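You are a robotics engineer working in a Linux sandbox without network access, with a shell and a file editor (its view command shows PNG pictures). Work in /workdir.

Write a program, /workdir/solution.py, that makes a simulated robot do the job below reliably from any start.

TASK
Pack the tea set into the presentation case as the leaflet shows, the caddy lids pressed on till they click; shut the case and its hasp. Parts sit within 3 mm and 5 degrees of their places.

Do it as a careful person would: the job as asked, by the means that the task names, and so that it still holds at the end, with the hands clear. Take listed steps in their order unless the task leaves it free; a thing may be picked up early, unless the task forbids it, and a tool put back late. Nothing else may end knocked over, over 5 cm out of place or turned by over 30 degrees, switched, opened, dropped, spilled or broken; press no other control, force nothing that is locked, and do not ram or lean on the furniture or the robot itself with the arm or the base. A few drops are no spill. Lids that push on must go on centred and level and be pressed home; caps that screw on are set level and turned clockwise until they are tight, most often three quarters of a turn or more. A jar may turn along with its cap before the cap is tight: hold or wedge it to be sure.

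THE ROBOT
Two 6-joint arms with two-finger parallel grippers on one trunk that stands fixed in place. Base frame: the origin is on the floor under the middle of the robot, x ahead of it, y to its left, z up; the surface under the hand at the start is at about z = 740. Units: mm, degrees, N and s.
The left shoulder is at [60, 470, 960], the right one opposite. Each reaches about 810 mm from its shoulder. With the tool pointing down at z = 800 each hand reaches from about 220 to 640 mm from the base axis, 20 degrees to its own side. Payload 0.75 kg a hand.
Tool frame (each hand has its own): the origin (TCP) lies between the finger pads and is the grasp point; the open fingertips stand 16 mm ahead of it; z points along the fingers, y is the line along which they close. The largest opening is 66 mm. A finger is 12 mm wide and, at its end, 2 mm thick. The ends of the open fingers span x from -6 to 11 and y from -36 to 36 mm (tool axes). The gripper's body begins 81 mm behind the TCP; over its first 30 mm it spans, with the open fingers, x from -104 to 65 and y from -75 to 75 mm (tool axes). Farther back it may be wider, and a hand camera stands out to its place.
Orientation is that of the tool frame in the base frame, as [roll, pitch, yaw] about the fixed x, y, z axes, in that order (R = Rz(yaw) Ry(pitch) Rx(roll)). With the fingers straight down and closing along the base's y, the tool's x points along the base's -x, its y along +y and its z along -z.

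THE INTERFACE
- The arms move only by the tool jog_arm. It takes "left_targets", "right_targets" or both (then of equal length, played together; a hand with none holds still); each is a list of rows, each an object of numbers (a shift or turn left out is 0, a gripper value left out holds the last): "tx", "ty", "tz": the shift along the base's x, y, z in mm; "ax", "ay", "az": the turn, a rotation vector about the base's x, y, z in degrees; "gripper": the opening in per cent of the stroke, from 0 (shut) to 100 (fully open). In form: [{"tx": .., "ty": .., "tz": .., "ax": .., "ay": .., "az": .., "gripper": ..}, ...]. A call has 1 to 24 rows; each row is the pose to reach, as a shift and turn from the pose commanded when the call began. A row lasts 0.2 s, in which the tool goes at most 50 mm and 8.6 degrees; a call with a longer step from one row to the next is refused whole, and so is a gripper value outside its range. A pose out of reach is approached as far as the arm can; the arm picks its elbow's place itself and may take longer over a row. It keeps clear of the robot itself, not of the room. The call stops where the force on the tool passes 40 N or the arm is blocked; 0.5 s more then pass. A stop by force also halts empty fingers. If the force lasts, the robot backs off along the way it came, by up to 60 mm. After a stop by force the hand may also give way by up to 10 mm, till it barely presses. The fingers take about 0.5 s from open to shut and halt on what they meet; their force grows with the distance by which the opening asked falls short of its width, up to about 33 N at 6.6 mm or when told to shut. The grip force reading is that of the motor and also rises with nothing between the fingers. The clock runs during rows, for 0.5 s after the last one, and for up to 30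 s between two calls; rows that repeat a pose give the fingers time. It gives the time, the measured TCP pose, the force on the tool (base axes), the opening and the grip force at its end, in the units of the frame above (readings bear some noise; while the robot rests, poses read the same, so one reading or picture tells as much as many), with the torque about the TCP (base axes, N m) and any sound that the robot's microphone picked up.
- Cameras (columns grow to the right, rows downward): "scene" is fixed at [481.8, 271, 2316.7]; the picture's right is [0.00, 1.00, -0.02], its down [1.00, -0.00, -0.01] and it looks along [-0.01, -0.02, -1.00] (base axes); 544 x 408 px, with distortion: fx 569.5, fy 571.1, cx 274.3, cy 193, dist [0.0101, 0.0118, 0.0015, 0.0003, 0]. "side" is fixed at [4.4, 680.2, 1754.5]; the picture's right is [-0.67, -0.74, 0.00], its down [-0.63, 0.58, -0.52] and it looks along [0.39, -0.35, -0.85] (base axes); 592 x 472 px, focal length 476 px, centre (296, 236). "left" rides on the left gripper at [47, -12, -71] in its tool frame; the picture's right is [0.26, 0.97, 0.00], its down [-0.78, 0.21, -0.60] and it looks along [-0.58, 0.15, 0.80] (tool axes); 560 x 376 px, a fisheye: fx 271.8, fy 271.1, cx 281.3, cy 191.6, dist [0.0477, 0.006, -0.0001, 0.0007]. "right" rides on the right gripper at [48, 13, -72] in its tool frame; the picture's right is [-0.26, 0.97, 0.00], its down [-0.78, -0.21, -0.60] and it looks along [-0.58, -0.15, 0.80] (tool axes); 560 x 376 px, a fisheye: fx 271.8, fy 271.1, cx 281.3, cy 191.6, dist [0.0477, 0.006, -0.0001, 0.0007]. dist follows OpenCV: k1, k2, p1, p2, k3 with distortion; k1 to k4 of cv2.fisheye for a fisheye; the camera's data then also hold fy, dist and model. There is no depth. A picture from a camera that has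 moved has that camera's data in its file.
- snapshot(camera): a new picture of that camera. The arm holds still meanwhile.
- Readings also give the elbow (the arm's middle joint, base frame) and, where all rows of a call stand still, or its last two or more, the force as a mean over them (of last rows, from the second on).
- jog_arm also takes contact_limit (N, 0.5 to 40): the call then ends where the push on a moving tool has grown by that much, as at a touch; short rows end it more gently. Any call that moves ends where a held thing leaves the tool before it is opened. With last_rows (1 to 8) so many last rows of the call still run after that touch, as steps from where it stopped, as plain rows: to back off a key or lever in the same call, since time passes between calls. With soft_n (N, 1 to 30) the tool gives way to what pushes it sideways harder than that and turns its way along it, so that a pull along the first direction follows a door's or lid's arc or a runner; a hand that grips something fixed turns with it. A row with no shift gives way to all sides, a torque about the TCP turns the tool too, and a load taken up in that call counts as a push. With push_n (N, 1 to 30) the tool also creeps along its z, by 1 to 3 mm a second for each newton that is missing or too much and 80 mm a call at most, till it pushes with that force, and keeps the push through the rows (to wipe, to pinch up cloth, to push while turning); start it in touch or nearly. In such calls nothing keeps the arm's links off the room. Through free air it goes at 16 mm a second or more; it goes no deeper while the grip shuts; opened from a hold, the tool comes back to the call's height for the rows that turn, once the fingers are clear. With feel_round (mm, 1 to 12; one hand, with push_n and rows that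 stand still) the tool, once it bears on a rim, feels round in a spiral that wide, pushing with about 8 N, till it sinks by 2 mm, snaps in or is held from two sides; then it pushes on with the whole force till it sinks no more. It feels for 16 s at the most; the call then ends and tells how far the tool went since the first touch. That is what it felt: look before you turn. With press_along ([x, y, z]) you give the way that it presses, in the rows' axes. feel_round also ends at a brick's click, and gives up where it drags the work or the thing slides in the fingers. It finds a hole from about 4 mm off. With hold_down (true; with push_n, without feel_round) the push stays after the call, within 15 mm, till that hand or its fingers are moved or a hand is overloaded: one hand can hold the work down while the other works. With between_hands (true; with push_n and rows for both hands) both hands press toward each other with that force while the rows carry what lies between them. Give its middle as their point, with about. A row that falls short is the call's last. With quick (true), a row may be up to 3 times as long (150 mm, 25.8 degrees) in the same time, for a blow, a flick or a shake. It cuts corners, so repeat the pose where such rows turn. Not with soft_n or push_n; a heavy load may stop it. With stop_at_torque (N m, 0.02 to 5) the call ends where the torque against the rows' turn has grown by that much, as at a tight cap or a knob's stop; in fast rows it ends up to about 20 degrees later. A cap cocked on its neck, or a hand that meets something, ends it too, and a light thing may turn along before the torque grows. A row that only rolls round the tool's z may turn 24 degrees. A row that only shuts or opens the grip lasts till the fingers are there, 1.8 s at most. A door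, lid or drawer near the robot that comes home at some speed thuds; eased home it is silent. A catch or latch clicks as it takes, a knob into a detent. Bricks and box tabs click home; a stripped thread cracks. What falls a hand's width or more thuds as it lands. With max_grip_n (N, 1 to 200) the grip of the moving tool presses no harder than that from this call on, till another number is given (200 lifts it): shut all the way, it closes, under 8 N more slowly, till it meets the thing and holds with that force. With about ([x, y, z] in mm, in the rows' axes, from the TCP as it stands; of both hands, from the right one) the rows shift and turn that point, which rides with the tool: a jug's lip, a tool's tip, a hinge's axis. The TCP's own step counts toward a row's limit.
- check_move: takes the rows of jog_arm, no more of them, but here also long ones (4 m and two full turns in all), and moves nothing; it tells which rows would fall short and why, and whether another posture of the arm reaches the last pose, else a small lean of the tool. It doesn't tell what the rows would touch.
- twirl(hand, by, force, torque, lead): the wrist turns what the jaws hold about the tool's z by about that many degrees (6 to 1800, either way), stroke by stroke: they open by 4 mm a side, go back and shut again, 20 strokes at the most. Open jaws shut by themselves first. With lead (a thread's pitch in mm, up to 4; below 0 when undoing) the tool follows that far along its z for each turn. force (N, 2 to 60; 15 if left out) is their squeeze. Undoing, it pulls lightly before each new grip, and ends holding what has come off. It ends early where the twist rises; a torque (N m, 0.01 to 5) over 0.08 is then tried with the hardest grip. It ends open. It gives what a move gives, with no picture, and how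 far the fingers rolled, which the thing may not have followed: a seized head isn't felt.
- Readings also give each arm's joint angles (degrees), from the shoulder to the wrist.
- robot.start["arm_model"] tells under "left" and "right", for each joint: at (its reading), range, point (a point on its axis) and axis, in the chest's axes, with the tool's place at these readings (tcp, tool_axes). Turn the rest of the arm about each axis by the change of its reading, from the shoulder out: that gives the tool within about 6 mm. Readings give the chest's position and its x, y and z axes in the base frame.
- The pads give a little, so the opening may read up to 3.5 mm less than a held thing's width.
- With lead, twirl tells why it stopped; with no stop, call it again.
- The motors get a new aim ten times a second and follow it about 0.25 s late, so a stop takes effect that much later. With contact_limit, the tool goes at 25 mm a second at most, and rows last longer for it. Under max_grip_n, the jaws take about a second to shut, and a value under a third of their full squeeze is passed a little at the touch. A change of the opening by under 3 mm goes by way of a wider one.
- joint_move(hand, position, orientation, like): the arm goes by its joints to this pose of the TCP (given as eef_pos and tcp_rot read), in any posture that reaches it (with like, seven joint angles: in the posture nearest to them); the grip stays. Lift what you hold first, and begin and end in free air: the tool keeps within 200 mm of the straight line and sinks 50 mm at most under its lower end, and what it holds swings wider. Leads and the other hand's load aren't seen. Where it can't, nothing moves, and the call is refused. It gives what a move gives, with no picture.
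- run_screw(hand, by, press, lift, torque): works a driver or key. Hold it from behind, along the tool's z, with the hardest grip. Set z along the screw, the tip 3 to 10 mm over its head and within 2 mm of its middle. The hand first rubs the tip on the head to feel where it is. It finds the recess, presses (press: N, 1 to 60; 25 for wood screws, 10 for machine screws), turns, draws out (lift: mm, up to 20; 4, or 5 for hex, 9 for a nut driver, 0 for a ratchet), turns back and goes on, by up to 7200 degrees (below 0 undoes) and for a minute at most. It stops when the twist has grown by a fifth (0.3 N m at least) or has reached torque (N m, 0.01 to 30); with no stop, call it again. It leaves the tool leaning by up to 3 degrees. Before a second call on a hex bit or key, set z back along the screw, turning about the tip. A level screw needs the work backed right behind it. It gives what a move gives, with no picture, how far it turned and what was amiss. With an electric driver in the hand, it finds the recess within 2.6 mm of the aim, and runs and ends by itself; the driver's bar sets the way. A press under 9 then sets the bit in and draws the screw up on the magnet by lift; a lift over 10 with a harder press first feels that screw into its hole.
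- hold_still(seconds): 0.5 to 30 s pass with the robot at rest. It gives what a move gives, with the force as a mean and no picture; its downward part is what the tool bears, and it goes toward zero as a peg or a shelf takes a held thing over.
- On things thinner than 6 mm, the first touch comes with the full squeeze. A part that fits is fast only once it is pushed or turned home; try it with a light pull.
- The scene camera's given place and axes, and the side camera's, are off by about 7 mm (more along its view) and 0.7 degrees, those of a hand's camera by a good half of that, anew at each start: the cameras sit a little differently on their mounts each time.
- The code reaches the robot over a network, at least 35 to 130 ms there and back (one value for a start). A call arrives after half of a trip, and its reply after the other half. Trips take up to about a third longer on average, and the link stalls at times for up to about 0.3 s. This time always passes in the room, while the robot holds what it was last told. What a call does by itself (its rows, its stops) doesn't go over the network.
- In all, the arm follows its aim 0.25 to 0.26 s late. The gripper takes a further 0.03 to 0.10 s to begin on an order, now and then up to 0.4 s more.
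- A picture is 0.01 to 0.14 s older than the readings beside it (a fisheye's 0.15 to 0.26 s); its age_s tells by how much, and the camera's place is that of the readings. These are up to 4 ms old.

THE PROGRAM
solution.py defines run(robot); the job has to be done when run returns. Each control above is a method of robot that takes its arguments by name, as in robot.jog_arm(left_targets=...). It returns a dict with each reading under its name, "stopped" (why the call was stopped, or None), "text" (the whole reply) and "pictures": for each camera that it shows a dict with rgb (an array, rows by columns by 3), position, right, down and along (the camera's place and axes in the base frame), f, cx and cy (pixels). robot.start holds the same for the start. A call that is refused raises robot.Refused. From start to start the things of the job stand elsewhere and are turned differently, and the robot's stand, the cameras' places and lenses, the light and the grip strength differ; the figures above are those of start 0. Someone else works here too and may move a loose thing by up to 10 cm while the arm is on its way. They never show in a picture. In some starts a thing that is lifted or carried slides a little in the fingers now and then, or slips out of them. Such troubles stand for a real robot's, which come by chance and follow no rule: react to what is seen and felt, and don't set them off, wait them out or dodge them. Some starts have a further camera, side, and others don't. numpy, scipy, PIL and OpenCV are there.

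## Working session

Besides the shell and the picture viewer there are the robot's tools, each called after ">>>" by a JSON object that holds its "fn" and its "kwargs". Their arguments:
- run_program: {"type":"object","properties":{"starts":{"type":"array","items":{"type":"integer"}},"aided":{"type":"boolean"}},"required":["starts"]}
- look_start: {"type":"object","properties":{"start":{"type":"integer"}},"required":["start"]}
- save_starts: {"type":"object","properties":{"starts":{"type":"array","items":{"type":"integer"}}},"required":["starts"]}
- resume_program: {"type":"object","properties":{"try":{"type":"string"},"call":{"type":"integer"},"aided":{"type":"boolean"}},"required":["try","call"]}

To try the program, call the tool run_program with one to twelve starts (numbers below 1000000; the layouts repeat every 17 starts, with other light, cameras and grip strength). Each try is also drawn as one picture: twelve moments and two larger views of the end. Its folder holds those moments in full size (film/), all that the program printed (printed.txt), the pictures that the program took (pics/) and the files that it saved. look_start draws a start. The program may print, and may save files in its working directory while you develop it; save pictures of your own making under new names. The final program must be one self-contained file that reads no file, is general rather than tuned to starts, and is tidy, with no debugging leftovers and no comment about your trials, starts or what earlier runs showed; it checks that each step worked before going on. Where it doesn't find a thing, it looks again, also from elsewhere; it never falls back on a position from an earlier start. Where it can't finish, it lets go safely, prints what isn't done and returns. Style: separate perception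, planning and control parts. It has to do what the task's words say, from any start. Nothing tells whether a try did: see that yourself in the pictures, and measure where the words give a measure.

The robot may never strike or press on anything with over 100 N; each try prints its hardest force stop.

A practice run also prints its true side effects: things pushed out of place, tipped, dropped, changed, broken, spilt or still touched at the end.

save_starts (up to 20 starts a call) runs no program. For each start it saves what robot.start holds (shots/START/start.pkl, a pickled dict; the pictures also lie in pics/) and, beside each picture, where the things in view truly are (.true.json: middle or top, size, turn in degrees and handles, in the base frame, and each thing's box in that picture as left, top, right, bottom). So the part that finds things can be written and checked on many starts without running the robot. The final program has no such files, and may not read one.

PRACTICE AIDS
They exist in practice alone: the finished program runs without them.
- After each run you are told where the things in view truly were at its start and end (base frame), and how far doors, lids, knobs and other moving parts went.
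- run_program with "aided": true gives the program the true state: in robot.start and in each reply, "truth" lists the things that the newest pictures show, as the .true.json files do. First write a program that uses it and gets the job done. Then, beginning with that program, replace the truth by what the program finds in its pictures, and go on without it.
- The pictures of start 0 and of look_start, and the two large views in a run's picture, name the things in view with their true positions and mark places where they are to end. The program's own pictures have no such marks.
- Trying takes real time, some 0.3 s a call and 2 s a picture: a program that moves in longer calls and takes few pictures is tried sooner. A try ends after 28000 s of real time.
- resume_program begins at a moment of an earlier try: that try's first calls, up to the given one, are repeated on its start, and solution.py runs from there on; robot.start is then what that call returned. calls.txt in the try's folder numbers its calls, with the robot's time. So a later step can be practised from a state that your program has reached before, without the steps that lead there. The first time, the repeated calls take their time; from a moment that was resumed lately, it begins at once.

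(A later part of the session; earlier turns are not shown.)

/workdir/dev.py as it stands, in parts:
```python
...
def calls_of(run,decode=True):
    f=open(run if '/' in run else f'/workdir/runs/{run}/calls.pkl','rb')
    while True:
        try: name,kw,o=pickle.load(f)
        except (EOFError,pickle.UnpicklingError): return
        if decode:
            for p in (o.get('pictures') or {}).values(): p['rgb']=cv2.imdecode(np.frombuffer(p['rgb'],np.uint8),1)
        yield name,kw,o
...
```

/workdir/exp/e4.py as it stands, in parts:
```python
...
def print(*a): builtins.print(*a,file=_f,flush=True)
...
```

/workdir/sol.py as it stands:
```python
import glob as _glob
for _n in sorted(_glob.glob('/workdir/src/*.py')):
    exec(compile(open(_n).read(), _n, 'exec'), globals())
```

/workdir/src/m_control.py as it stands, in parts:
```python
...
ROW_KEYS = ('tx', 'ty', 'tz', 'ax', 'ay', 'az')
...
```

>>> {"fn": "run_program", "kwargs": {"starts": [14,9,6], "aided": true}}

```text
start 14: the program ran to its end; ended at 867 s after 443 calls; force stops 0; side effects: none; picture: runs/021_start14/film.png
truly, at the start (base frame, mm): presentation case middle [486.0, -34.0, 762.0], turned -88.0 degrees; teapot middle [296.0, 421.0, 773.0], turned 49.0 degrees; infuser middle [318.0, 242.0, 764.0], turned -132.0 degrees; teapot lid middle [288.0, 86.0, 752.0], turned -108.0 degrees; pitcher middle [437.0, 485.0, 765.0], turned 157.0 degrees; tea sieve middle [466.0, 205.0, 757.0], turned 142.0 degrees; red caddy middle [549.0, 483.0, 769.0], turned -168.0 degrees; green caddy middle [497.0, 354.0, 777.0], turned 160.0 degrees; bamboo saucer middle [327.0, -331.0, 755.0], turned 77.0 degrees; flowered cup middle [343.0, -515.0, 759.0], turned 157.0 degrees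; bamboo saucer middle [298.0, -55.0, 747.0], turned 22.0 degrees; flowered cup middle [651.0, -343.0, 759.0], turned 151.0 degrees; bamboo saucer middle [523.0, -337.0, 755.0], turned 1.0 degrees; flowered cup middle [683.0, -260.0, 757.0], turned 97.0 degrees; bamboo saucer middle [474.0, -493.0, 753.0], turned 175.0 degrees; flowered cup middle [417.0, -346.0, 765.0], turned 160.0 degrees
truly, at the end (base frame, mm): presentation case middle [494.0, -40.0, 762.0], turned -88.0 degrees; teapot middle [547.0, 52.0, 779.0], turned -87.0 degrees; infuser middle [551.0, 51.0, 790.0], turned -75.0 degrees; teapot lid middle [288.0, 86.0, 752.0], turned -108.0 degrees; pitcher middle [551.0, -49.0, 777.0], turned 65.0 degrees; tea sieve middle [466.0, 205.0, 757.0], turned 142.0 degrees; red caddy middle [549.0, 483.0, 769.0], turned -168.0 degrees; green caddy middle [497.0, 354.0, 777.0], turned 160.0 degrees; bamboo saucer middle [327.0, -331.0, 755.0], turned 77.0 degrees; flowered cup middle [343.0, -515.0, 759.0], turned 157.0 degrees; bamboo saucer middle [298.0, -55.0, 747.0], turned 22.0 degrees; flowered cup middle [651.0, -343.0, 759.0], turned 151.0 degrees; bamboo saucer middle [523.0, -337.0, 755.0], turned 1.0 degrees; flowered cup middle [683.0, -260.0, 757.0], turned 97.0 degrees; bamboo saucer middle [474.0, -493.0, 753.0], turned 175.0 degrees; flowered cup middle [417.0, -346.0, 765.0], turned 160.0 degrees
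packing the infuser: the infuser is not seen where it was set down
FAILED packing the infuser
calls 443 case [501.4 -36.4] -87.73686771684723 missing ['infuser']

start 9: the program ran to its end; ended at 372 s after 188 calls; force stops 0; side effects: none; picture: runs/021_start9/film.png
truly, at the start (base frame, mm): presentation case middle [471.0, -30.0, 762.0], turned -90.0 degrees; teapot middle [570.0, 477.0, 765.0], turned -144.0 degrees; infuser middle [443.0, 200.0, 764.0], turned -156.0 degrees; teapot lid middle [275.0, 170.0, 756.0], turned -84.0 degrees; pitcher middle [359.0, 422.0, 773.0], turned 174.0 degrees; tea sieve middle [445.0, 327.0, 757.0], turned 31.0 degrees; red caddy middle [550.0, 279.0, 777.0], turned -43.0 degrees; green caddy middle [595.0, 372.0, 777.0], turned -44.0 degrees; bamboo saucer middle [299.0, 91.0, 747.0], turned -158.0 degrees; flowered cup middle [391.0, -499.0, 760.0], turned -42.0 degrees; bamboo saucer middle [334.0, -276.0, 755.0], turned 95.0 degrees; flowered cup middle [305.0, -141.0, 757.0], turned 135.0 degrees; bamboo saucer middle [283.0, -349.0, 753.0], turned 85.0 degrees; flowered cup middle [540.0, -321.0, 765.0], turned -151.0 degrees; bamboo saucer middle [383.0, -378.0, 755.0], turned 16.0 degrees; flowered cup middle [491.0, -526.0, 757.0], turned -1.0 degrees
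truly, at the end (base frame, mm): presentation case middle [481.0, -39.0, 762.0], turned -91.0 degrees; teapot middle [540.0, 50.0, 780.0], turned -92.0 degrees; infuser middle [534.0, 52.0, 790.0], turned -174.0 degrees; teapot lid middle [275.0, 170.0, 756.0], turned -84.0 degrees; pitcher middle [536.0, -53.0, 777.0], turned -170.0 degrees; tea sieve middle [445.0, 327.0, 757.0], turned 31.0 degrees; red caddy middle [550.0, 279.0, 777.0], turned -43.0 degrees; green caddy middle [595.0, 372.0, 777.0], turned -44.0 degrees; bamboo saucer middle [299.0, 91.0, 747.0], turned -158.0 degrees; flowered cup middle [391.0, -499.0, 760.0], turned -42.0 degrees; bamboo saucer middle [334.0, -276.0, 755.0], turned 95.0 degrees; flowered cup middle [305.0, -141.0, 757.0], turned 135.0 degrees; bamboo saucer middle [283.0, -349.0, 753.0], turned 85.0 degrees; flowered cup middle [540.0, -321.0, 765.0], turned -151.0 degrees; bamboo saucer middle [383.0, -378.0, 755.0], turned 16.0 degrees; flowered cup middle [491.0, -526.0, 757.0], turned -1.0 degrees
packing the infuser: the infuser is not seen where it was set down
FAILED the left arm was held up on its way
calls 188 case [480.  -36.1] -90.91085251514319 missing ['infuser']

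start 6: the program ran to its end; ended at 1145 s after 580 calls; force stops 0; side effects: case infuser on the floor; picture: runs/021_start6/film.png
truly, at the start (base frame, mm): presentation case middle [566.0, 143.0, 762.0], turned 175.0 degrees; teapot middle [445.0, 588.0, 773.0], turned -163.0 degrees; infuser middle [428.0, 456.0, 764.0], turned -47.0 degrees; teapot lid middle [516.0, 371.0, 760.0], turned 2.0 degrees; pitcher middle [616.0, 382.0, 773.0], turned 14.0 degrees; tea sieve middle [351.0, 479.0, 757.0], turned -91.0 degrees; red caddy middle [447.0, 386.0, 777.0], turned 16.0 degrees; green caddy middle [617.0, 454.0, 777.0], turned -100.0 degrees; bamboo saucer middle [369.0, -102.0, 755.0], turned -6.0 degrees; flowered cup middle [487.0, -137.0, 765.0], turned 10.0 degrees; bamboo saucer middle [360.0, -188.0, 755.0], turned 152.0 degrees; flowered cup middle [374.0, -283.0, 765.0], turned -149.0 degrees; bamboo saucer middle [592.0, -314.0, 755.0], turned 75.0 degrees; flowered cup middle [603.0, -112.0, 765.0], turned 145.0 degrees; bamboo saucer middle [546.0, -230.0, 755.0], turned 107.0 degrees; flowered cup middle [722.0, -200.0, 757.0], turned 136.0 degrees
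truly, at the end (base frame, mm): presentation case middle [472.0, 116.0, 762.0], turned -89.0 degrees; teapot middle [526.0, 207.0, 774.0], turned -89.0 degrees; infuser middle [157.0, 390.0, 16.0], turned 0.0 degrees; teapot lid middle [516.0, 371.0, 760.0], turned 2.0 degrees; pitcher middle [527.0, 105.0, 777.0], turned -38.0 degrees; tea sieve middle [351.0, 479.0, 757.0], turned -91.0 degrees; red caddy middle [447.0, 386.0, 777.0], turned 16.0 degrees; green caddy middle [617.0, 454.0, 777.0], turned -100.0 degrees; bamboo saucer middle [369.0, -103.0, 755.0], turned -6.0 degrees; flowered cup middle [487.0, -138.0, 765.0], turned 10.0 degrees; bamboo saucer middle [360.0, -189.0, 755.0], turned 152.0 degrees; flowered cup middle [374.0, -284.0, 765.0], turned -149.0 degrees; bamboo saucer middle [592.0, -315.0, 755.0], turned 75.0 degrees; flowered cup middle [603.0, -113.0, 765.0], turned 145.0 degrees; bamboo saucer middle [546.0, -231.0, 755.0], turned 107.0 degrees; flowered cup middle [722.0, -200.0, 757.0], turned 136.0 degrees
packing the teapot: the teapot has slipped out of the fingers
packing the teapot: the teapot is not where it was
packing the infuser: the infuser is not where it was
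FAILED packing the infuser
calls 580 case [473.1 121.6] -88.56326599301093 missing ['infuser']
```

```bash
cd /workdir; for r in runs/021_*; do echo $r; cat $r/printed.txt | cut -c1-200 | tail -20; done
```

```text
runs/021_start14
packing the infuser: the infuser is not seen where it was set down
FAILED packing the infuser
calls 443 case [501.4 -36.4] -87.73686771684723 missing ['infuser']
runs/021_start6
packing the teapot: the teapot has slipped out of the fingers
packing the teapot: the teapot is not where it was
packing the infuser: the infuser is not where it was
FAILED packing the infuser
calls 580 case [473.1 121.6] -88.56326599301093 missing ['infuser']
runs/021_start9
packing the infuser: the infuser is not seen where it was set down
FAILED the left arm was held up on its way
calls 188 case [480.  -36.1] -90.91085251514319 missing ['infuser']
```

```bash
cd /workdir && for s in 14 9; do echo "#### $s"; cut -c1-210 runs/021_start$s/log.txt | sed 's/np.float64//g;s/np.int64//g' | head -78; done
```

```text
#### 14
== checkpoint 0 finding the parts t 0.0 cpu 8
   case seen [(87584, 100.0)]
   case seen [(87600, 100.0)]
  stock [('cup', (0.64), array([ 659., -340.,  761.]), 63)] unsure 1 spots 1 missing ['cup']
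  stock [('cup', (0.53), array([ 658., -341.,  759.]), 61)] unsure 0 spots 0 missing []
== checkpoint 34 packing the teapot t 97.2 cpu 41
 leg teapot left risk 1.07 lean 10 tilt 1 final
   hover #38 teapot merit 0.76 d [-0.7 -0.1  0.3 -0.1  0.7 -0.2] tilt 0.2 {'c': '13/16', 'l': '60/62'} 
   reached [-0.1 -0.5  0.1]
   grip [-0.2 -0.2 -0.4] gap 59.3 width 59.45
   put risk 0.52
   held #46 teapot merit 0.80 d [ 0.3 -0.6 -0.2 -0.1 -0.1 -0.1] tilt 0.2 {'c': '97/111', 'l': '13/20'} 
   held #48 teapot merit 0.82 d [ 0.1  0.   0.   0.1 -0.  -0.1] tilt 0.3 {'c': '97/111', 'l': '7/9'} 
   above [ 0.2 -0.8 -0.4]
   lowered [-2.   1.2 20.9] entry 31.0
   seated [ 2.2 -1.   3.9]
   seated [ 2.5 -1.3  3.9]
   left #60 teapot merit 0.77 d [ 1.1 -1.6 -0.6  0.3  0.8  0.1] tilt 0.8 {'c': '125/134', 'l': '27/39'} 
   judged [ 1.4 -1.7 -0.6] tilt 0.8 turned 0.1
== checkpoint 60 packing the pitcher t 148.6 cpu 45
 leg pitcher left risk 0.78 lean 0 tilt 0 [280.  18. 740.]
   hover #63 pitcher merit 0.77 d [-1.6  1.8  0.1  0.  -0.   7.1] tilt 0.0 {'l': '13/14'} 
   reached [-1.   0.  -0.1]
   grip [-1.1 -0.6 -1.1] gap 50.9 width 51.48451443569554
   put risk 0.05
   held #70 pitcher merit 0.88 d [-0.3  0.2  0.9 -0.   0.1 -0. ] tilt 0.2 {'c': '73/80', 'l': '9/10', 'r': '6/7'} 
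   above [ 1.6  1.8 -0.4]
   seated [1.8 2.6 0.2]
   left #75 pitcher merit 0.87 d [ 2.5  1.9  0.1 -0.  -0.   0. ] tilt 0.0 {'c': '196/202', 'l': '17/29', 'r': '26/29'} 
== checkpoint 75 packing the pitcher t 177.5 cpu 47
 leg pitcher right risk 0.42 lean 20 tilt 0 final
   hover #78 pitcher merit 0.89 d [-0.6 -1.5  0.1 -0.  -0.   0. ] tilt 0.0 {'c': '50/52', 'l': '64/66'} 
   reached [1.1 0.9 1.5]
   grip [ 0.8 -0.3  0.2] gap 49.8 width 51.48451443569554
   put risk 0.13
   held #87 pitcher merit 0.88 d [-0.5 -0.6  0.6 -0.  -0.1  0. ] tilt 0.1 {'c': '79/92'} 
   held #89 pitcher merit 0.89 d [-0. -0.  0.  0.  0. -0.] tilt 0.3 {'c': '68/81'} 
   above [-0.2 -0.2 -0. ]
   lowered [-2.8 -2.9 14.8] entry 28.0
   seated [-0.3 -0.7  1.5]
   left #99 pitcher merit 0.89 d [ 0.2  0.1  1.1 -0.2  0.1  0. ] tilt 0.3 {'c': '110/126'} 
   judged [0.3 0.2 1.1] tilt 0.3 turned 0.0
== checkpoint 99 packing the infuser t 216.7 cpu 48
 leg infuser left risk 0.38 lean 20 tilt 0 final
   hover #103 infuser merit 0.82 d [ 0.1 -0.8 -0.3  0.   0.  -0.1] tilt 0.0 {'c': '78/84', 'l': '33/35', 'r': '6/17'} 
   reached [ 0.1  1.8 -1. ]
   grip [ 2.9 -0.4  1.4] gap 44.7 width 45.82608695652174
   put risk 0.09
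   held #113 infuser merit 0.78 d [-1.6  1.1  1.6  0.7  0.8 -0.1] tilt 1.1 {'c': '88/92', 'l': '15/19'} 
   held #115 infuser merit 0.80 d [-0.1 -0.1  0.  -0.2  0.1  0.1] tilt 0.2 {'c': '72/77', 'l': '15/18'} 
   above [-0.3  0.5 -0.7]
   lowered [-1.9  2.2 21.8] entry 31.0
   seated [ 1.1 -0.1  4.4]
   seated [ 1.3 -0.4  3.7]
   left #127 infuser merit 0.80 d [ 2.1 -1.4  0.3  0.3 -0.5  0. ] tilt 0.6 {'c': '109/113', 'l': '13/23'} 
   judged [ 2.6 -2.4  0.3] tilt 0.6 turned 0.0
== checkpoint 127 packing the infuser t 262.9 cpu 50
 leg infuser left risk 0.45 lean 20 tilt 1 final
   hover #129 infuser merit 0.69 d [-0.  -0.1 -0.  -0.  -0.  -1. ] tilt 0.6 {'c': '98/103', 'l': '11/20'} 
   reached [-0.2  1.2 -1.1]
   grip [-0.1  0.3 -0.4] gap 45.4 width 45.82608695652174
   put risk 0.09
   held #138 infuser merit 0.81 d [-2.   1.3  1.7  0.7  1.5  0.2] tilt 1.3 {'c': '81/84', 'l': '9/15'} 
   held #140 infuser merit 0.83 d [-0.1 -0.2 -0.  -0.3  0.1  0.1] tilt 0.5 {'c': '75/79', 'l': '13/15'} 
   above [-1.   0.1 -0.3]
   lowered [-0.9  0.7 22.3] entry 31.0
   seated [ 0.5 -0.3  2.9]
   seated [ 0.7 -0.4  2.5]
   left #152 infuser merit 0.79 d [ 1.7 -1.5  0.4  0.  -0.5  0. ] tilt 0.5 {'c': '97/103', 'l': '11/20'} 
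   judged [ 2.3 -2.4  0.4] tilt 0.5 turned 0.0
== checkpoint 152 packing the infuser t 294.9 cpu 51
 leg infuser left risk 0.44 lean 20 tilt 0 final
   hover #154 infuser merit 0.71 d [ 0.1 -0.2 -0.2 -0.  -0.  -0. ] tilt 0.5 {'c': '90/95', 'l': '11/20'} 
   reached [-0.3 -0.   0.7]
   grip [ 1.  -0.8  1. ] gap 44.6 width 45.82608695652174
   put risk 0.09
   held #160 infuser merit 0.77 d [-1.7  1.3  1.9  0.8  1.2  0.1] tilt 1.4 {'c': '80/83', 'l': '9/15'} 
   held #162 infuser merit 0.78 d [-0.2 -0.3  0.  -0.5  0.3  0.2] tilt 0.7 {'c': '76/80', 'l': '13/15'} 
#### 9
== checkpoint 0 finding the parts t 0.0 cpu 8
   case seen [(74504, 100.0)]
   case seen [(95864, 100.0)]
  stock [('cup', (0.69), array([ 387., -499.,  761.]), 62)] unsure 1 spots 8 missing ['cup']
  stock [('cup', (0.63), array([ 387., -500.,  761.]), 62)] unsure 0 spots 5 missing []
== checkpoint 41 packing the teapot t 125.2 cpu 72
 leg teapot left risk 0.71 lean 10 tilt 0 final
   hover #44 teapot merit 0.75 d [-0.3  0.8  0.7 -0.   0.   0.4] tilt 0.0 {'l': '23/24'} 
   reached [-1.5  1.5 -1.1]
   grip [ 1.4 -1.1  0.4] gap 59.5 width 59.45
   put risk 0.27
   held #52 teapot merit 0.80 d [ 0.9 -1.8 -2.5 -1.  -0.5 -1.8] tilt 1.1 {'c': '96/108', 'l': '35/37'} 
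   held #54 teapot merit 0.80 d [ 0.  -0.   0.   0.  -0.  -0.2] tilt 0.2 {'c': '94/107', 'l': '34/37'} 
   above [-0.3 -0.2  1.8]
   lowered [-1.2 -0.1 21.8] entry 31.0
   seated [-0.6 -0.7  1. ]
   left #65 teapot merit 0.79 d [ 0.1 -1.  -0.1 -0.2 -0.2 -0.5] tilt 0.2 {'c': '117/127', 'l': '45/55'} 
   judged [ 0.  -0.9 -0.1] tilt 0.2 turned 0.5
== checkpoint 65 packing the pitcher t 169.1 cpu 74
 leg pitcher left risk 0.72 lean 30 tilt 0 final
   hover #69 pitcher merit 0.88 d [-0.2  1.1  0.7  0.   0.  -0.9] tilt 0.0 {'c': '152/167', 'l': '52/60'} 
   reached [-0.8  0.5  1. ]
   grip [1.1 0.  0.9] gap 51.0 width 51.48451443569554
   put risk 0.22
   held #76 pitcher merit 0.84 d [ 1.2 -1.7  0.2  0.  -0.1 -0.1] tilt 0.7 {'c': '83/93'} 
   held #78 pitcher merit 0.85 d [ 0. -0. -0.  0.  0. -0.] tilt 0.7 {'c': '55/62'} 
   above [-0.5 -0.1  0.6]
   lowered [-1.1  0.5 20.4] entry 28.0
   seated [-1.1 -0.   1.4]
   left #84 pitcher merit 0.87 d [-0.9  0.5  0.9  0.1  0.1 -0. ] tilt 0.1 {'c': '96/105', 'r': '16/17'} 
   judged [-0.9  0.4  0.9] tilt 0.1 turned 0.0
== checkpoint 84 packing the infuser t 205.1 cpu 75
 leg infuser left risk 0.30 lean 10 tilt 0 final
   hover #86 infuser merit 0.79 d [ 0.4 -0.2 -0.2  0.   0.   3.3] tilt 0.0 {'c': '56/61', 'l': '23/24'} 
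   reached [-0.7  0.1  0.7]
   grip [ 0.4 -0.7  0.8] gap 44.8 width 45.82608695652174
   put risk 0.17
   held #92 infuser merit 0.85 d [-0.3  0.3  1.3  1.1  0.7  0. ] tilt 1.3 {'c': '63/73', 'l': '8/9', 'r': '5/6'} 
   held #94 infuser merit 0.82 d [ 0.  -0.  -0.  -0.1 -0.   0. ] tilt 0.2 {'c': '61/72', 'l': '5/8', 'r': '6/7'} 
   above [ 0.1 -0.  -0.7]
   lowered [-2.   1.1 22.5] entry 31.0
   seated [ 0.2 -0.8  5.6]
   seated [ 2.3 -3.5  6. ]
   left #103 infuser merit 0.83 d [ 1.5 -3.1  1.4 -0.5  0.1 -0. ] tilt 0.5 {'c': '82/94', 'l': '8/10', 'r': '17/18'} 
   judged [ 1.5 -3.4  1.4] tilt 0.5 turned 0.0
== checkpoint 103 packing the infuser t 230.3 cpu 77
 leg infuser left risk 0.45 lean 20 tilt 1 final
   hover #105 infuser merit 0.71 d [ 0.1 -0.1 -0.3  0.  -0.   1.2] tilt 0.5 {'c': '76/88', 'l': '9/12', 'r': '7/8'} 
   reached [ 0.1  0.4 -0.7]
   grip [ 0.1 -0.  -0.5] gap 45.8 width 45.82608695652174
   put risk 0.09
   held #111 infuser merit 0.70 d [ 0.6 -0.   0.6  0.  -0.8 -0.2] tilt 0.6 {'c': '57/62', 'l': '14/15'} 
   held #113 infuser merit 0.75 d [-0.2  0.1  0.1 -0.   0.2  0. ] tilt 0.1 {'c': '50/54', 'l': '13/14'} 
   above [-0.4 -0.7  0.2]
   lowered [ 0.2 -0.2 24.4] entry 31.0
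   seated [ 6.6 -4.2 17. ]
   seated [ 7.  -4.4 17. ]
   call 123 jog_arm {'left hand out of reach, approached as far as the arm can': "row 1 (row 1: the arm can't take that pose from this posture; short by 0.0 mm and 3.0 degrees)"}
   left #125 infuser merit 0.62 d [-0.3 -2.4  3.3  2.4  1.8  0. ] tilt 3.0 {'c': '71/106', 'l': '3/16'} 
   judged [ 0.2 -3.6  3.3] tilt 3.0 turned 0.0
== checkpoint 125 packing the infuser t 259.9 cpu 78
 leg infuser left risk 0.48 lean 17 tilt 3 final
   hover #127 infuser merit 0.75 d [ 1.5 -1.5 -2.5 -1.4 -0.8  1.8] tilt 1.4 {'c': '49/91', 'l': '3/11', 'r': '2/13'} 
   reached [ 0.1  0.9 -0.1]
   grip [ 0.7 -0.1  0.3] gap 45.1 width 45.82608695652174
   put risk 0.10
   held #133 infuser merit 0.68 d [-0.1  0.7  1.   3.5  2.8 -0.1] tilt 2.3 {'c': '55/71', 'l': '5/11'} 
   held #135 infuser merit 0.71 d [ 0.  -0.1 -0.1 -0.   0.   0. ] tilt 2.4 {'c': '65/74', 'l': '0/11'} 
   above [ 3.2 -1.2 -1.2]
   lowered [ 1.2 -2.3 22.9] entry 31.0
   seated [ 8.8 -7.5 16.7]
   seated [10.7 -9.2 16.8]
   call 145 jog_arm {'left hand out of reach, approached as far as the arm can': "row 1 (row 1: the arm can't take that pose from this posture; short by 0.0 mm and 3.0 degrees)"}
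   left #147 infuser merit 0.45 d [-3.3  1.5  7.   2.  -0.9  0. ] tilt 2.2 {'c': '98/152', 'l': '2/10'} 
!! trouble: the infuser is not seen where it was set down
   case seen [(88280, 100.0)]
  stock [('infuser', (0.54), array([749., 217., 762.]), 90)] unsure 1 spots 7 missing ['infuser']
   call 187 jog_arm {'left hand out of reach, approached as far as the arm can': "row 14 (row 14: the arm can't take that pose from this posture; short by 10.0 mm and 1.0 degrees)"}
```

```bash
cd /workdir && cut -c1-230 runs/021_start6/log.txt | sed 's/np.float64//g;s/np.int64//g' | head -90
```

```text
== checkpoint 0 finding the parts t 0.0 cpu 8
   case seen [(79000, 100.0)]
   case seen [(89480, 100.0)]
  stock [] unsure 0 spots 0 missing []
== checkpoint 28 turning the case toward the robot t 64.8 cpu 39
 way [(562.0, 145.0, 175), (508.0, 135.0, 175), (494.0, 132.0, -167), (494.0, 132.0, -143), (494.0, 132.0, -120), (494.0, 132.0, -96)] []
 haul left 48.300000000000004 [ 34.  -78.9] lean 0 23 1.29
   reached [ 0.7 -0.1  0.5]
   grip [0.8 0.2 0.3] gap 48.3
   pulled [ 6.1  4.7  0.6 -0.1 -0.4 -0.8] 48.3
   pulled [-3.6 -2.9  0.7  0.1 -0.5  1.8] 48.3
   case seen [(95024, 100.0)]
   case [471.7 121.4] -88.48676807961131 slip [-1.8 -0.7  0.   0.   0.  -0.3]
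== checkpoint 43 packing the teapot t 121.4 cpu 50
 leg teapot left risk 0.47 lean 0 tilt 0 final
   hover #46 teapot merit 0.78 d [-0.3 -0.7 -0.2  0.   0.  -1.2] tilt 0.0 {'l': '24/25'} 
   reached [0.1 1.  0.4]
   grip [-0.6 -0.1 -0.6] gap 59.4 width 59.45
   put risk 0.21
   call 52 jog_arm {'stopped': 'stopped in row 11 (left hand): the held thing left the tool; the commanded pose is now the measured one', 'heard': 'thud'}
!! trouble: the teapot has slipped out of the fingers
   call 53 jog_arm {'heard': 'thud'}
   case seen [(95240, 100.0)]
  stock [('teapot', (0.75), array([471., 492., 773.]), 0)] unsure 0 spots 0 missing []
== checkpoint 88 packing the teapot t 204.7 cpu 60
 leg teapot left risk 0.46 lean 0 tilt 0 final
   hover #91 teapot merit 0.32 d [-8.   4.3  0.   0.  -0.   0.3] tilt 0.0 {'l': '30/31'} 
!! trouble: the teapot is not where it was
   case seen [(94920, 100.0)]
  stock [('teapot', (0.72), array([431., 529., 773.]), 0)] unsure 0 spots 0 missing []
== checkpoint 126 packing the teapot t 280.6 cpu 68
 leg teapot left risk 0.46 lean 0 tilt 0 final
   hover #129 teapot merit 0.73 d [-0.1  0.1 -0.  -0.  -0.  -0.3] tilt 0.0 {'l': '20/21'} 
   reached [-1.1 -0.  -0. ]
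   grip [-1.1 -0.2 -0.3] gap 59.5 width 59.45
   put risk 0.21
   held #137 teapot merit 0.81 d [0.3 0.8 0.3 0.2 0.1 0.5] tilt 0.2 {'c': '185/195'} 
   held #139 teapot merit 0.81 d [ 0.1  0.   0.   0.  -0.1  0. ] tilt 0.4 {'c': '188/199'} 
   above [-0.  -0.1  0.1]
   lowered [-1.2  0.9 24.2] entry 31.0
   seated [-0.8  1.   3.6]
   seated [0.6 0.5 3.8]
   left #148 teapot merit 0.80 d [-0.2 -0.4  0.2  0.5  0.4  0.3] tilt 0.6 {'c': '217/228', 'r': '4/7'} 
   judged [-0.  -0.6  0.2] tilt 0.6 turned 0.3
== checkpoint 148 packing the pitcher t 323.0 cpu 69
 leg pitcher left risk 0.24 lean 0 tilt 0 final
   hover #151 pitcher merit 0.84 d [-0.1  0.1  0.4 -0.  -0.  -6.8] tilt 0.0 {'c': '16/17', 'l': '36/37'} 
   reached [ 0.8  0.5 -1. ]
   grip [ 0.4 -0.3 -1.4] gap 50.8 width 51.48451443569554
   put risk 0.09
   held #158 pitcher merit 0.85 d [-0.1  0.8  0.2  0.1  0.1  0. ] tilt 0.3 {'c': '91/99', 'r': '17/19'} 
   held #160 pitcher merit 0.87 d [-0.  0.  0.  0.  0.  0.] tilt 0.2 {'c': '92/101', 'r': '16/18'} 
   above [-0.4  0.5 -0.1]
   lowered [-1.2  2.2 17.7] entry 28.0
   seated [-0.7  1.9  0.7]
   left #169 pitcher merit 0.86 d [-0.6  1.   1.5  0.   0.3  0. ] tilt 0.3 {'c': '128/137', 'r': '19/21'} 
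   judged [-0.5  1.   1.5] tilt 0.3 turned 0.0
== checkpoint 169 packing the infuser t 357.6 cpu 72
 leg infuser left risk 0.19 lean 0 tilt 0 final
   hover #172 infuser merit 0.14 d [-10.9  10.9   0.    0.   -0.    0. ] tilt 0.0 {'c': '13/14', 'l': '36/37'} 
!! trouble: the infuser is not where it was
   case seen [(86936, 100.0)]
  stock [] unsure 0 spots 0 missing ['infuser']
== checkpoint 205 packing the infuser t 421.0 cpu 79
   case seen [(86616, 100.0)]
  stock [] unsure 0 spots 0 missing ['infuser']
== checkpoint 236 packing the infuser t 476.6 cpu 85
   case seen [(86288, 100.0)]
  stock [] unsure 0 spots 0 missing ['infuser']
== checkpoint 268 packing the infuser t 537.5 cpu 91
   case seen [(86240, 100.0)]
  stock [] unsure 0 spots 1 missing ['infuser']
  stock [] unsure 0 spots 0 missing ['infuser']
== checkpoint 307 packing the infuser t 611.9 cpu 98
   case seen [(86192, 100.0)]
  stock [] unsure 0 spots 0 missing ['infuser']
== checkpoint 339 packing the infuser t 673.2 cpu 105
   case seen [(86448, 100.0)]
  stock [] unsure 0 spots 1 missing ['infuser']
  stock [] unsure 0 spots 0 missing ['infuser']
== checkpoint 378 packing the infuser t 756.0 cpu 114
   case seen [(86088, 100.0)]
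  stock [] unsure 0 spots 1 missing ['infuser']
  stock [] unsure 0 spots 0 missing ['infuser']
== checkpoint 414 packing the infuser t 829.4 cpu 122
   case seen [(86024, 100.0)]
  stock [] unsure 0 spots 0 missing ['infuser']
== checkpoint 446 packing the infuser t 888.9 cpu 128
   case seen [(86168, 100.0)]
  stock [] unsure 0 spots 0 missing ['infuser']
```

```bash
cd /workdir && cat exp/replay.py; ls exp; cat dev.py | head -70
```

```text
"replays a recorded run through solution.py in a scratch folder (valid as long as the same kinds of calls are made)"
import runpy
from dev import *
os.makedirs('/tmp/rp',exist_ok=True); os.chdir('/tmp/rp')
try: runpy.run_path('/workdir/solution.py')['run'](Replay(sys.argv[1]))
except (StopIteration,RuntimeError) as e: print('replay ended',repr(e))
bias.py
cal0.py
cal1.py
cal_004_start10.pkl
cal_004_start13.pkl
cal_004_start14.pkl
cal_004_start3.pkl
cal_004_start4.pkl
cal_004_start9.pkl
cal_005_start0.pkl
cal_005_start16.pkl
cal_005_start4.pkl
cal_005_start5.pkl
cal_005_start7.pkl
cal_005_start8.pkl
casefit0.py
col0.py
col1.py
col2.py
col3.py
dbg.py
e1.py
e10.py
e11.py
e12.py
e13.py
e2.py
e3.py
e4.py
e5.py
e6.py
e7.py
e8.py
e9.py
fing0.py
fing1.py
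fp.py
ih.py
joint0.py
joint1.py
joint2.py
joint3.py
joint4.py
kin0.py
lag.py
lag2.py
lag3.py
lag4.py
lp.py
lv.py
mk.py
mock.py
mount0.py
nv.py
parts0.pkl
parts1.pkl
parts10.pkl
parts11.pkl
parts12.pkl
parts13.pkl
parts14.pkl
parts15.pkl
parts16.pkl
parts2.pkl
parts3.pkl
parts4.pkl
parts5.pkl
parts6.pkl
parts7.pkl
parts8.pkl
parts9.pkl
prof0.py
rec.py
replay.py
sc0.py
simple.py
sv0.pkl
sv1.pkl
sv10.pkl
sv11.pkl
sv12.pkl
sv13.pkl
sv14.pkl
sv15.pkl
sv16.pkl
sv2.pkl
sv3.pkl
sv4.pkl
sv5.pkl
sv6.pkl
sv7.pkl
sv8.pkl
sv9.pkl
t.py
t1.py
t2.py
t3.py
tp0.py
tri.py
tri2.py
v1.py
v2.py
v3.py
wrap.py
import sys,glob,json,pickle,os
def load_src(*names):
    g={}
    for n in names or sorted(glob.glob('/workdir/src/*.py')):
        exec(compile(open(n).read(),n,'exec'),g)
    return g
def shot(i): return pickle.load(open(f'/workdir/shots/{i}/start.pkl','rb'))
def shot_truth(i):
    d={}
    for f in glob.glob(f'/workdir/shots/{i}/pics/*.true.json'):
        for t in json.load(open(f))['things']: d[(t['name'],tuple(t['centre']))]=t
    return list(d.values())
import numpy as np, cv2
np.set_printoptions(suppress=True,precision=2,linewidth=200)
def log_of(run): return pickle.load(open(f'/workdir/runs/{run}/log.pkl','rb'))
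def ortho(g,pic,T,F,xr,yr,z,s=3):
    xs=np.arange(xr[0],xr[1],1/s); ys=np.arange(yr[1],yr[0],-1/s)
    X,Y=np.meshgrid(xs,ys); P=np.stack([X,Y,0*X+z],-1)
    uv=g['Lens'](pic).project(g['apply'](g['inverse'](T)@F,P)).astype(np.float32)
    return cv2.remap(np.ascontiguousarray(pic['rgb'][...,::-1]),uv[...,0],uv[...,1],cv2.INTER_CUBIC)
def grid(im,xr,yr,s,step=20,col=(255,255,255)):
    o=im.copy()
    for x in range(int(np.ceil(xr[0]/step))*step,int(xr[1]),step):
        u=int(round((x-xr[0])*s)); cv2.line(o,(u,0),(u,o.shape[0]),col,1); cv2.putText(im,str(x),(u+1,10),0,0.35,(0,255,255))
    for y in range(int(np.ceil(yr[0]/step))*step,int(yr[1]),step):
        v=int(round((yr[1]-y)*s)); cv2.line(o,(0,v),(o.shape[1],v),col,1); cv2.putText(im,str(y),(1,v-1),0,0.35,(0,255,255))
    return cv2.addWeighted(im,0.8,o,0.2,0)
PAL=np.array([[0,0,0],[70,100,60],[200,200,200],[120,170,220],[0,220,255],[0,120,140],[30,70,160],[60,0,255],[0,90,255],[0,255,0],[0,150,90],[160,30,30],[255,150,60]],np.uint8)
def cal_of(g,run):
    D=pickle.load(open(f'/workdir/exp/cal_{run}.pkl','rb'))
    for r in D['views']:
        r['view']=g['View'](r['pic'],r['T'],r['G']); r['view'].hidden=r['hidden']
    return D
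def gaze(g,v,p,half,n=240,up=(0,0,1)):
    "pinhole crop looking at p; returns image and projector"
    z=g['unit'](p-v.eye); x=np.cross(z,up); x=g['unit'](x if np.linalg.norm(x)>.05 else np.cross(z,[1,0,0])); y=np.cross(z,x); d=np.linalg.norm(p-v.eye)
    s=(np.arange(n)+.5)/n*2*half-half; P=p+s[None,:,None]*x+s[:,None,None]*y
    uv=v.project(P).astype(np.float32); im=cv2.remap(np.ascontiguousarray(v.raw[...,::-1]),uv[...,0],uv[...,1],cv2.INTER_CUBIC)
    def pr(Q):
        q=Q-v.eye; q=q*(d/(q@z))[...,None]; return np.stack([(q@x+half)/2/half*n-.5,(q@y+half)/2/half*n-.5],-1)
    return im,pr
def calls_of(run,decode=True):
    f=open(run if '/' in run else f'/workdir/runs/{run}/calls.pkl','rb')
    while True:
        try: name,kw,o=pickle.load(f)
        except (EOFError,pickle.UnpicklingError): return
        if decode:
            for p in (o.get('pictures') or {}).values(): p['rgb']=cv2.imdecode(np.frombuffer(p['rgb'],np.uint8),1)
        yield name,kw,o
class Replay:
    class Refused(Exception): pass
    def __init__(s,run):
        s.it=(c for c in calls_of(run) if c[0]!='note'); s.start=next(s.it)[2]; s.n=0; s.last=s.start
    def note(s,*a,**k): pass
    def __getattr__(s,name):
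        def call(**kw):
            n,k,o=next(s.it); s.n+=1; s.last=o
            assert n==name,(s.n,n,name)
            return o
        return call
def draw(v,items,s=2.0,gain=1.2):
    "items: (points,colour)"
    im=cv2.resize(np.uint8(np.clip(v.image[...,::-1]*gain,0,255)),None,fx=s,fy=s,interpolation=cv2.INTER_CUBIC)
    for P,c in items:
        if len(P):
            for u in (v.project(P)+.5)*s-.5:
                if np.all(np.abs(u)<5000): cv2.circle(im,(int(round(u[0])),int(round(u[1]))),1,c,-1)
    return im
def crop(v,p,half=50,n=200,parts=(),hidden=None,labels=False,gain=1.15):
    import sol
```

View /workdir/runs/021_start6/film.png

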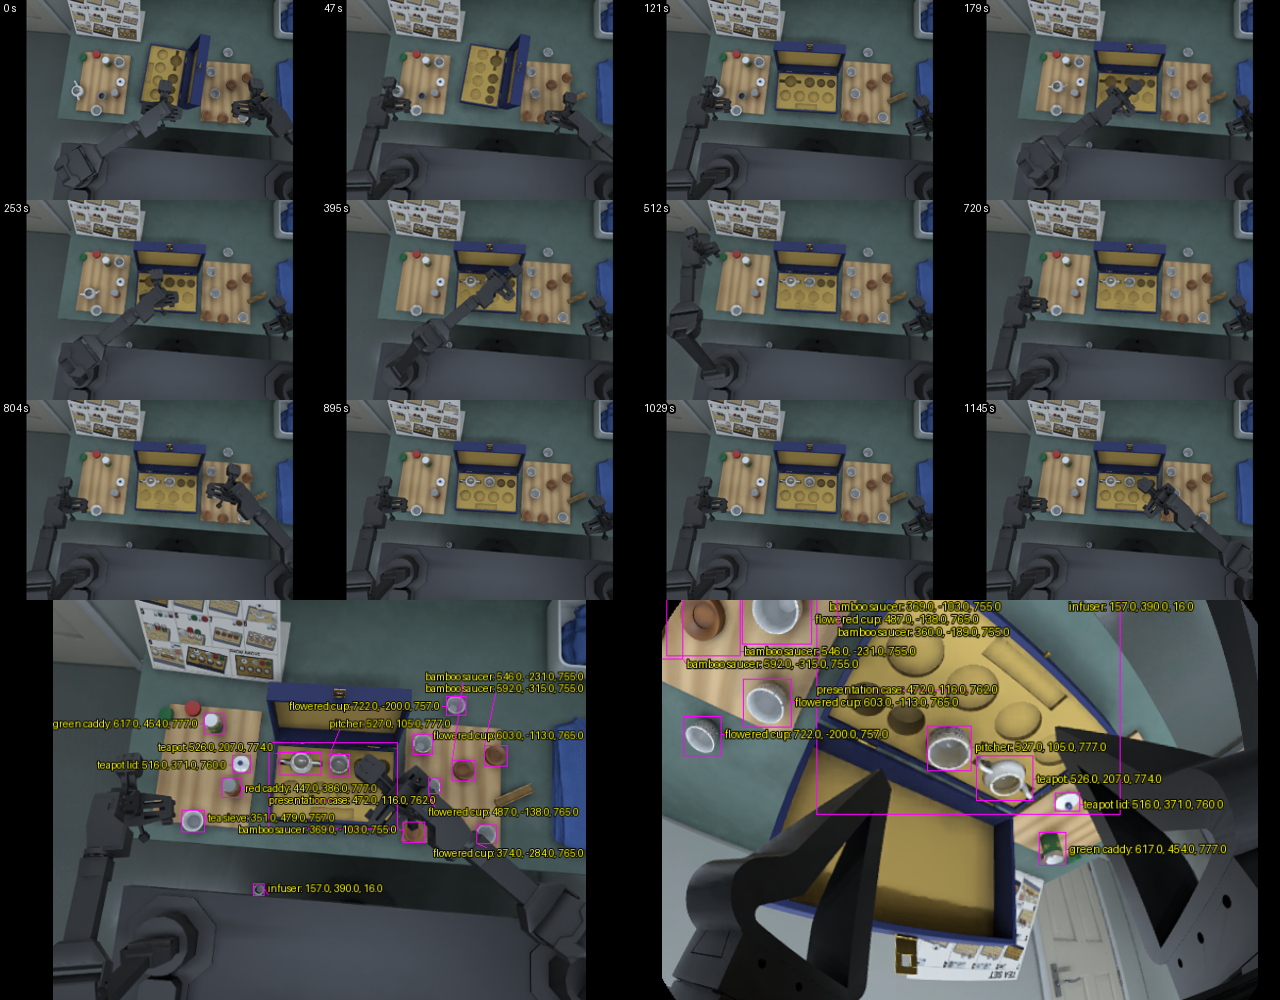

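```bash
cd /workdir && cat > exp/t2.py <<'EOF'
from mk import *
C=[c for c in calls_of(sys.argv[1],False) if c[0]!='note']
for i in range(int(sys.argv[2]),int(sys.argv[3])+1):
    name,kw,o=C[i]
    if name!='jog_arm':
        print(i,name,[(t['name'],t['centre'],t['tilt']) for t in o.get('truth') or [] if t['name'] in sys.argv[4:]]); continue
    side='left' if 'left_targets' in kw else 'right'; rows=kw[side+'_targets']
    print(i,side,len(rows),{k:v for k,v in kw.items() if 'targets' not in k},np.round([rows[-1][k] for k in ROW_KEYS],1),'->',o[side+'_eef_pos'],o[side+'_finger_gap'],o[side+'_finger_force'],o[side+'_force'],o['time_s'],o['stopped'] or '',o.get('heard',''))
    if o['stopped']: print(np.round([[r[k] for k in ROW_KEYS] for r in rows],0)); print([(t['name'],t['centre'],t['tilt']) for t in o.get('truth') or [] if t['name'] in sys.argv[4:]])
EOF
./py exp/t2.py 021_start6 46 60 teapot infuser
```

```text
46 snapshot [('teapot', [445.0, 588.0, 773.0], 0), ('infuser', [428.0, 456.0, 764.0], 0)]
47 left 3 {} [ -3.2  -4.  -38.3  -0.1   0.5  -1.4] -> [440.5, 592.1, 818.9] 66.0 0.0 [0.4, 1.4, 3.8] 132.2  
48 left 5 {} [ -0.3   1.3 -27.1   0.3   0.2   0.5] -> [440.7, 593.4, 792.3] 66.0 0.1 [1.4, 1.0, 2.5] 133.8  
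49 left 1 {'max_grip_n': 20.0} [0. 0. 0. 0. 0. 0.] -> [439.9, 592.2, 791.2] 59.4 19.4 [-2.7, -0.6, 3.9] 134.9  
50 left 4 {} [ 5.6  2.  35.5  0.4 -1.5 -0.2] -> [439.9, 592.0, 813.0] 59.4 18.8 [1.8, 1.0, -7.2] 136.3  
51 left 24 {} [ 21.  -89.8  59.    3.4  -1.6 -75.6] -> [463.5, 505.8, 882.2] 59.4 19.9 [-4.4, -0.7, 0.1] 141.9  
52 left 24 {} [   3.3 -104.3    0.3    3.    -4.7  -85.6] -> [470.0, 465.8, 884.1] 24.6 0.1 [2.9, 0.0, 0.2] 144.7 stopped in row 11 (left hand): the held thing left the tool; the commanded pose is now the measured one thud
[[   1.   -4.    0.    0.   -0.   -4.]
 [   1.   -9.    0.    0.   -0.   -7.]
 [   2.  -13.    0.    0.   -1.  -11.]
 [   2.  -17.    0.    1.   -1.  -14.]
 [   3.  -21.    0.    1.   -1.  -18.]
 [   3.  -26.    0.    1.   -1.  -21.]
 [   4.  -30.    0.    1.   -1.  -25.]
 [   4.  -34.    0.    1.   -1.  -29.]
 [   4.  -39.    0.    1.   -2.  -32.]
 [   5.  -43.    0.    1.   -2.  -36.]
 [   5.  -47.    0.    1.   -2.  -39.]
 [   5.  -52.    0.    2.   -2.  -43.]
 [   5.  -56.    0.    2.   -2.  -46.]
 [   5.  -61.    0.    2.   -3.  -50.]
 [   5.  -65.    0.    2.   -3.  -54.]
 [   5.  -69.    0.    2.   -3.  -57.]
 [   5.  -74.    0.    2.   -3.  -61.]
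 [   5.  -78.    0.    2.   -3.  -64.]
 [   5.  -82.    0.    2.   -4.  -68.]
 [   5.  -87.    0.    3.   -4.  -71.]
 [   4.  -91.    0.    3.   -4.  -75.]
 [   4.  -96.    0.    3.   -4.  -79.]
 [   4. -100.    0.    3.   -4.  -82.]
 [   3. -104.    0.    3.   -5.  -86.]]
[('teapot', [477.0, 484.0, 773.0], 0), ('infuser', [193.0, 392.0, 61.0], 41)]
53 left 1 {} [0. 0. 0. 0. 0. 0.] -> [469.9, 466.2, 884.1] 32.6 0.1 [0.5, 1.0, -0.6] 145.6  thud
54 left 12 {} [-136.9   40.3   72.     3.    -3.4  -50.6] -> [336.2, 507.7, 956.5] 65.6 0.1 [7.3, 1.1, 0.0] 148.6  
55 snapshot [('teapot', [477.0, 484.0, 773.0], 0), ('infuser', [157.0, 390.0, 16.0], 0)]
56 left 6 {} [16.1 89.2 42.5 -0.1 -0.1 15.5] -> [348.3, 594.5, 999.1] 65.6 0.0 [-5.0, -3.0, -1.7] 152.6  
57 snapshot [('teapot', [477.0, 484.0, 773.0], 0), ('infuser', [157.0, 390.0, 16.0], 0)]
58 left 10 {} [  94.1 -170.3    1.    -0.3   -0.1  -30.6] -> [444.2, 428.7, 998.3] 65.6 0.1 [-6.9, 0.7, -2.1] 155.4  
59 snapshot [('teapot', [477.0, 484.0, 773.0], 0), ('infuser', [157.0, 390.0, 16.0], 0)]
60 left 8 {} [ -40.2 -128.6    8.4   -0.    -1.2  -19.7] -> [405.2, 300.5, 1001.7] 65.6 0.1 [3.8, -1.0, -2.1] 157.8  
```

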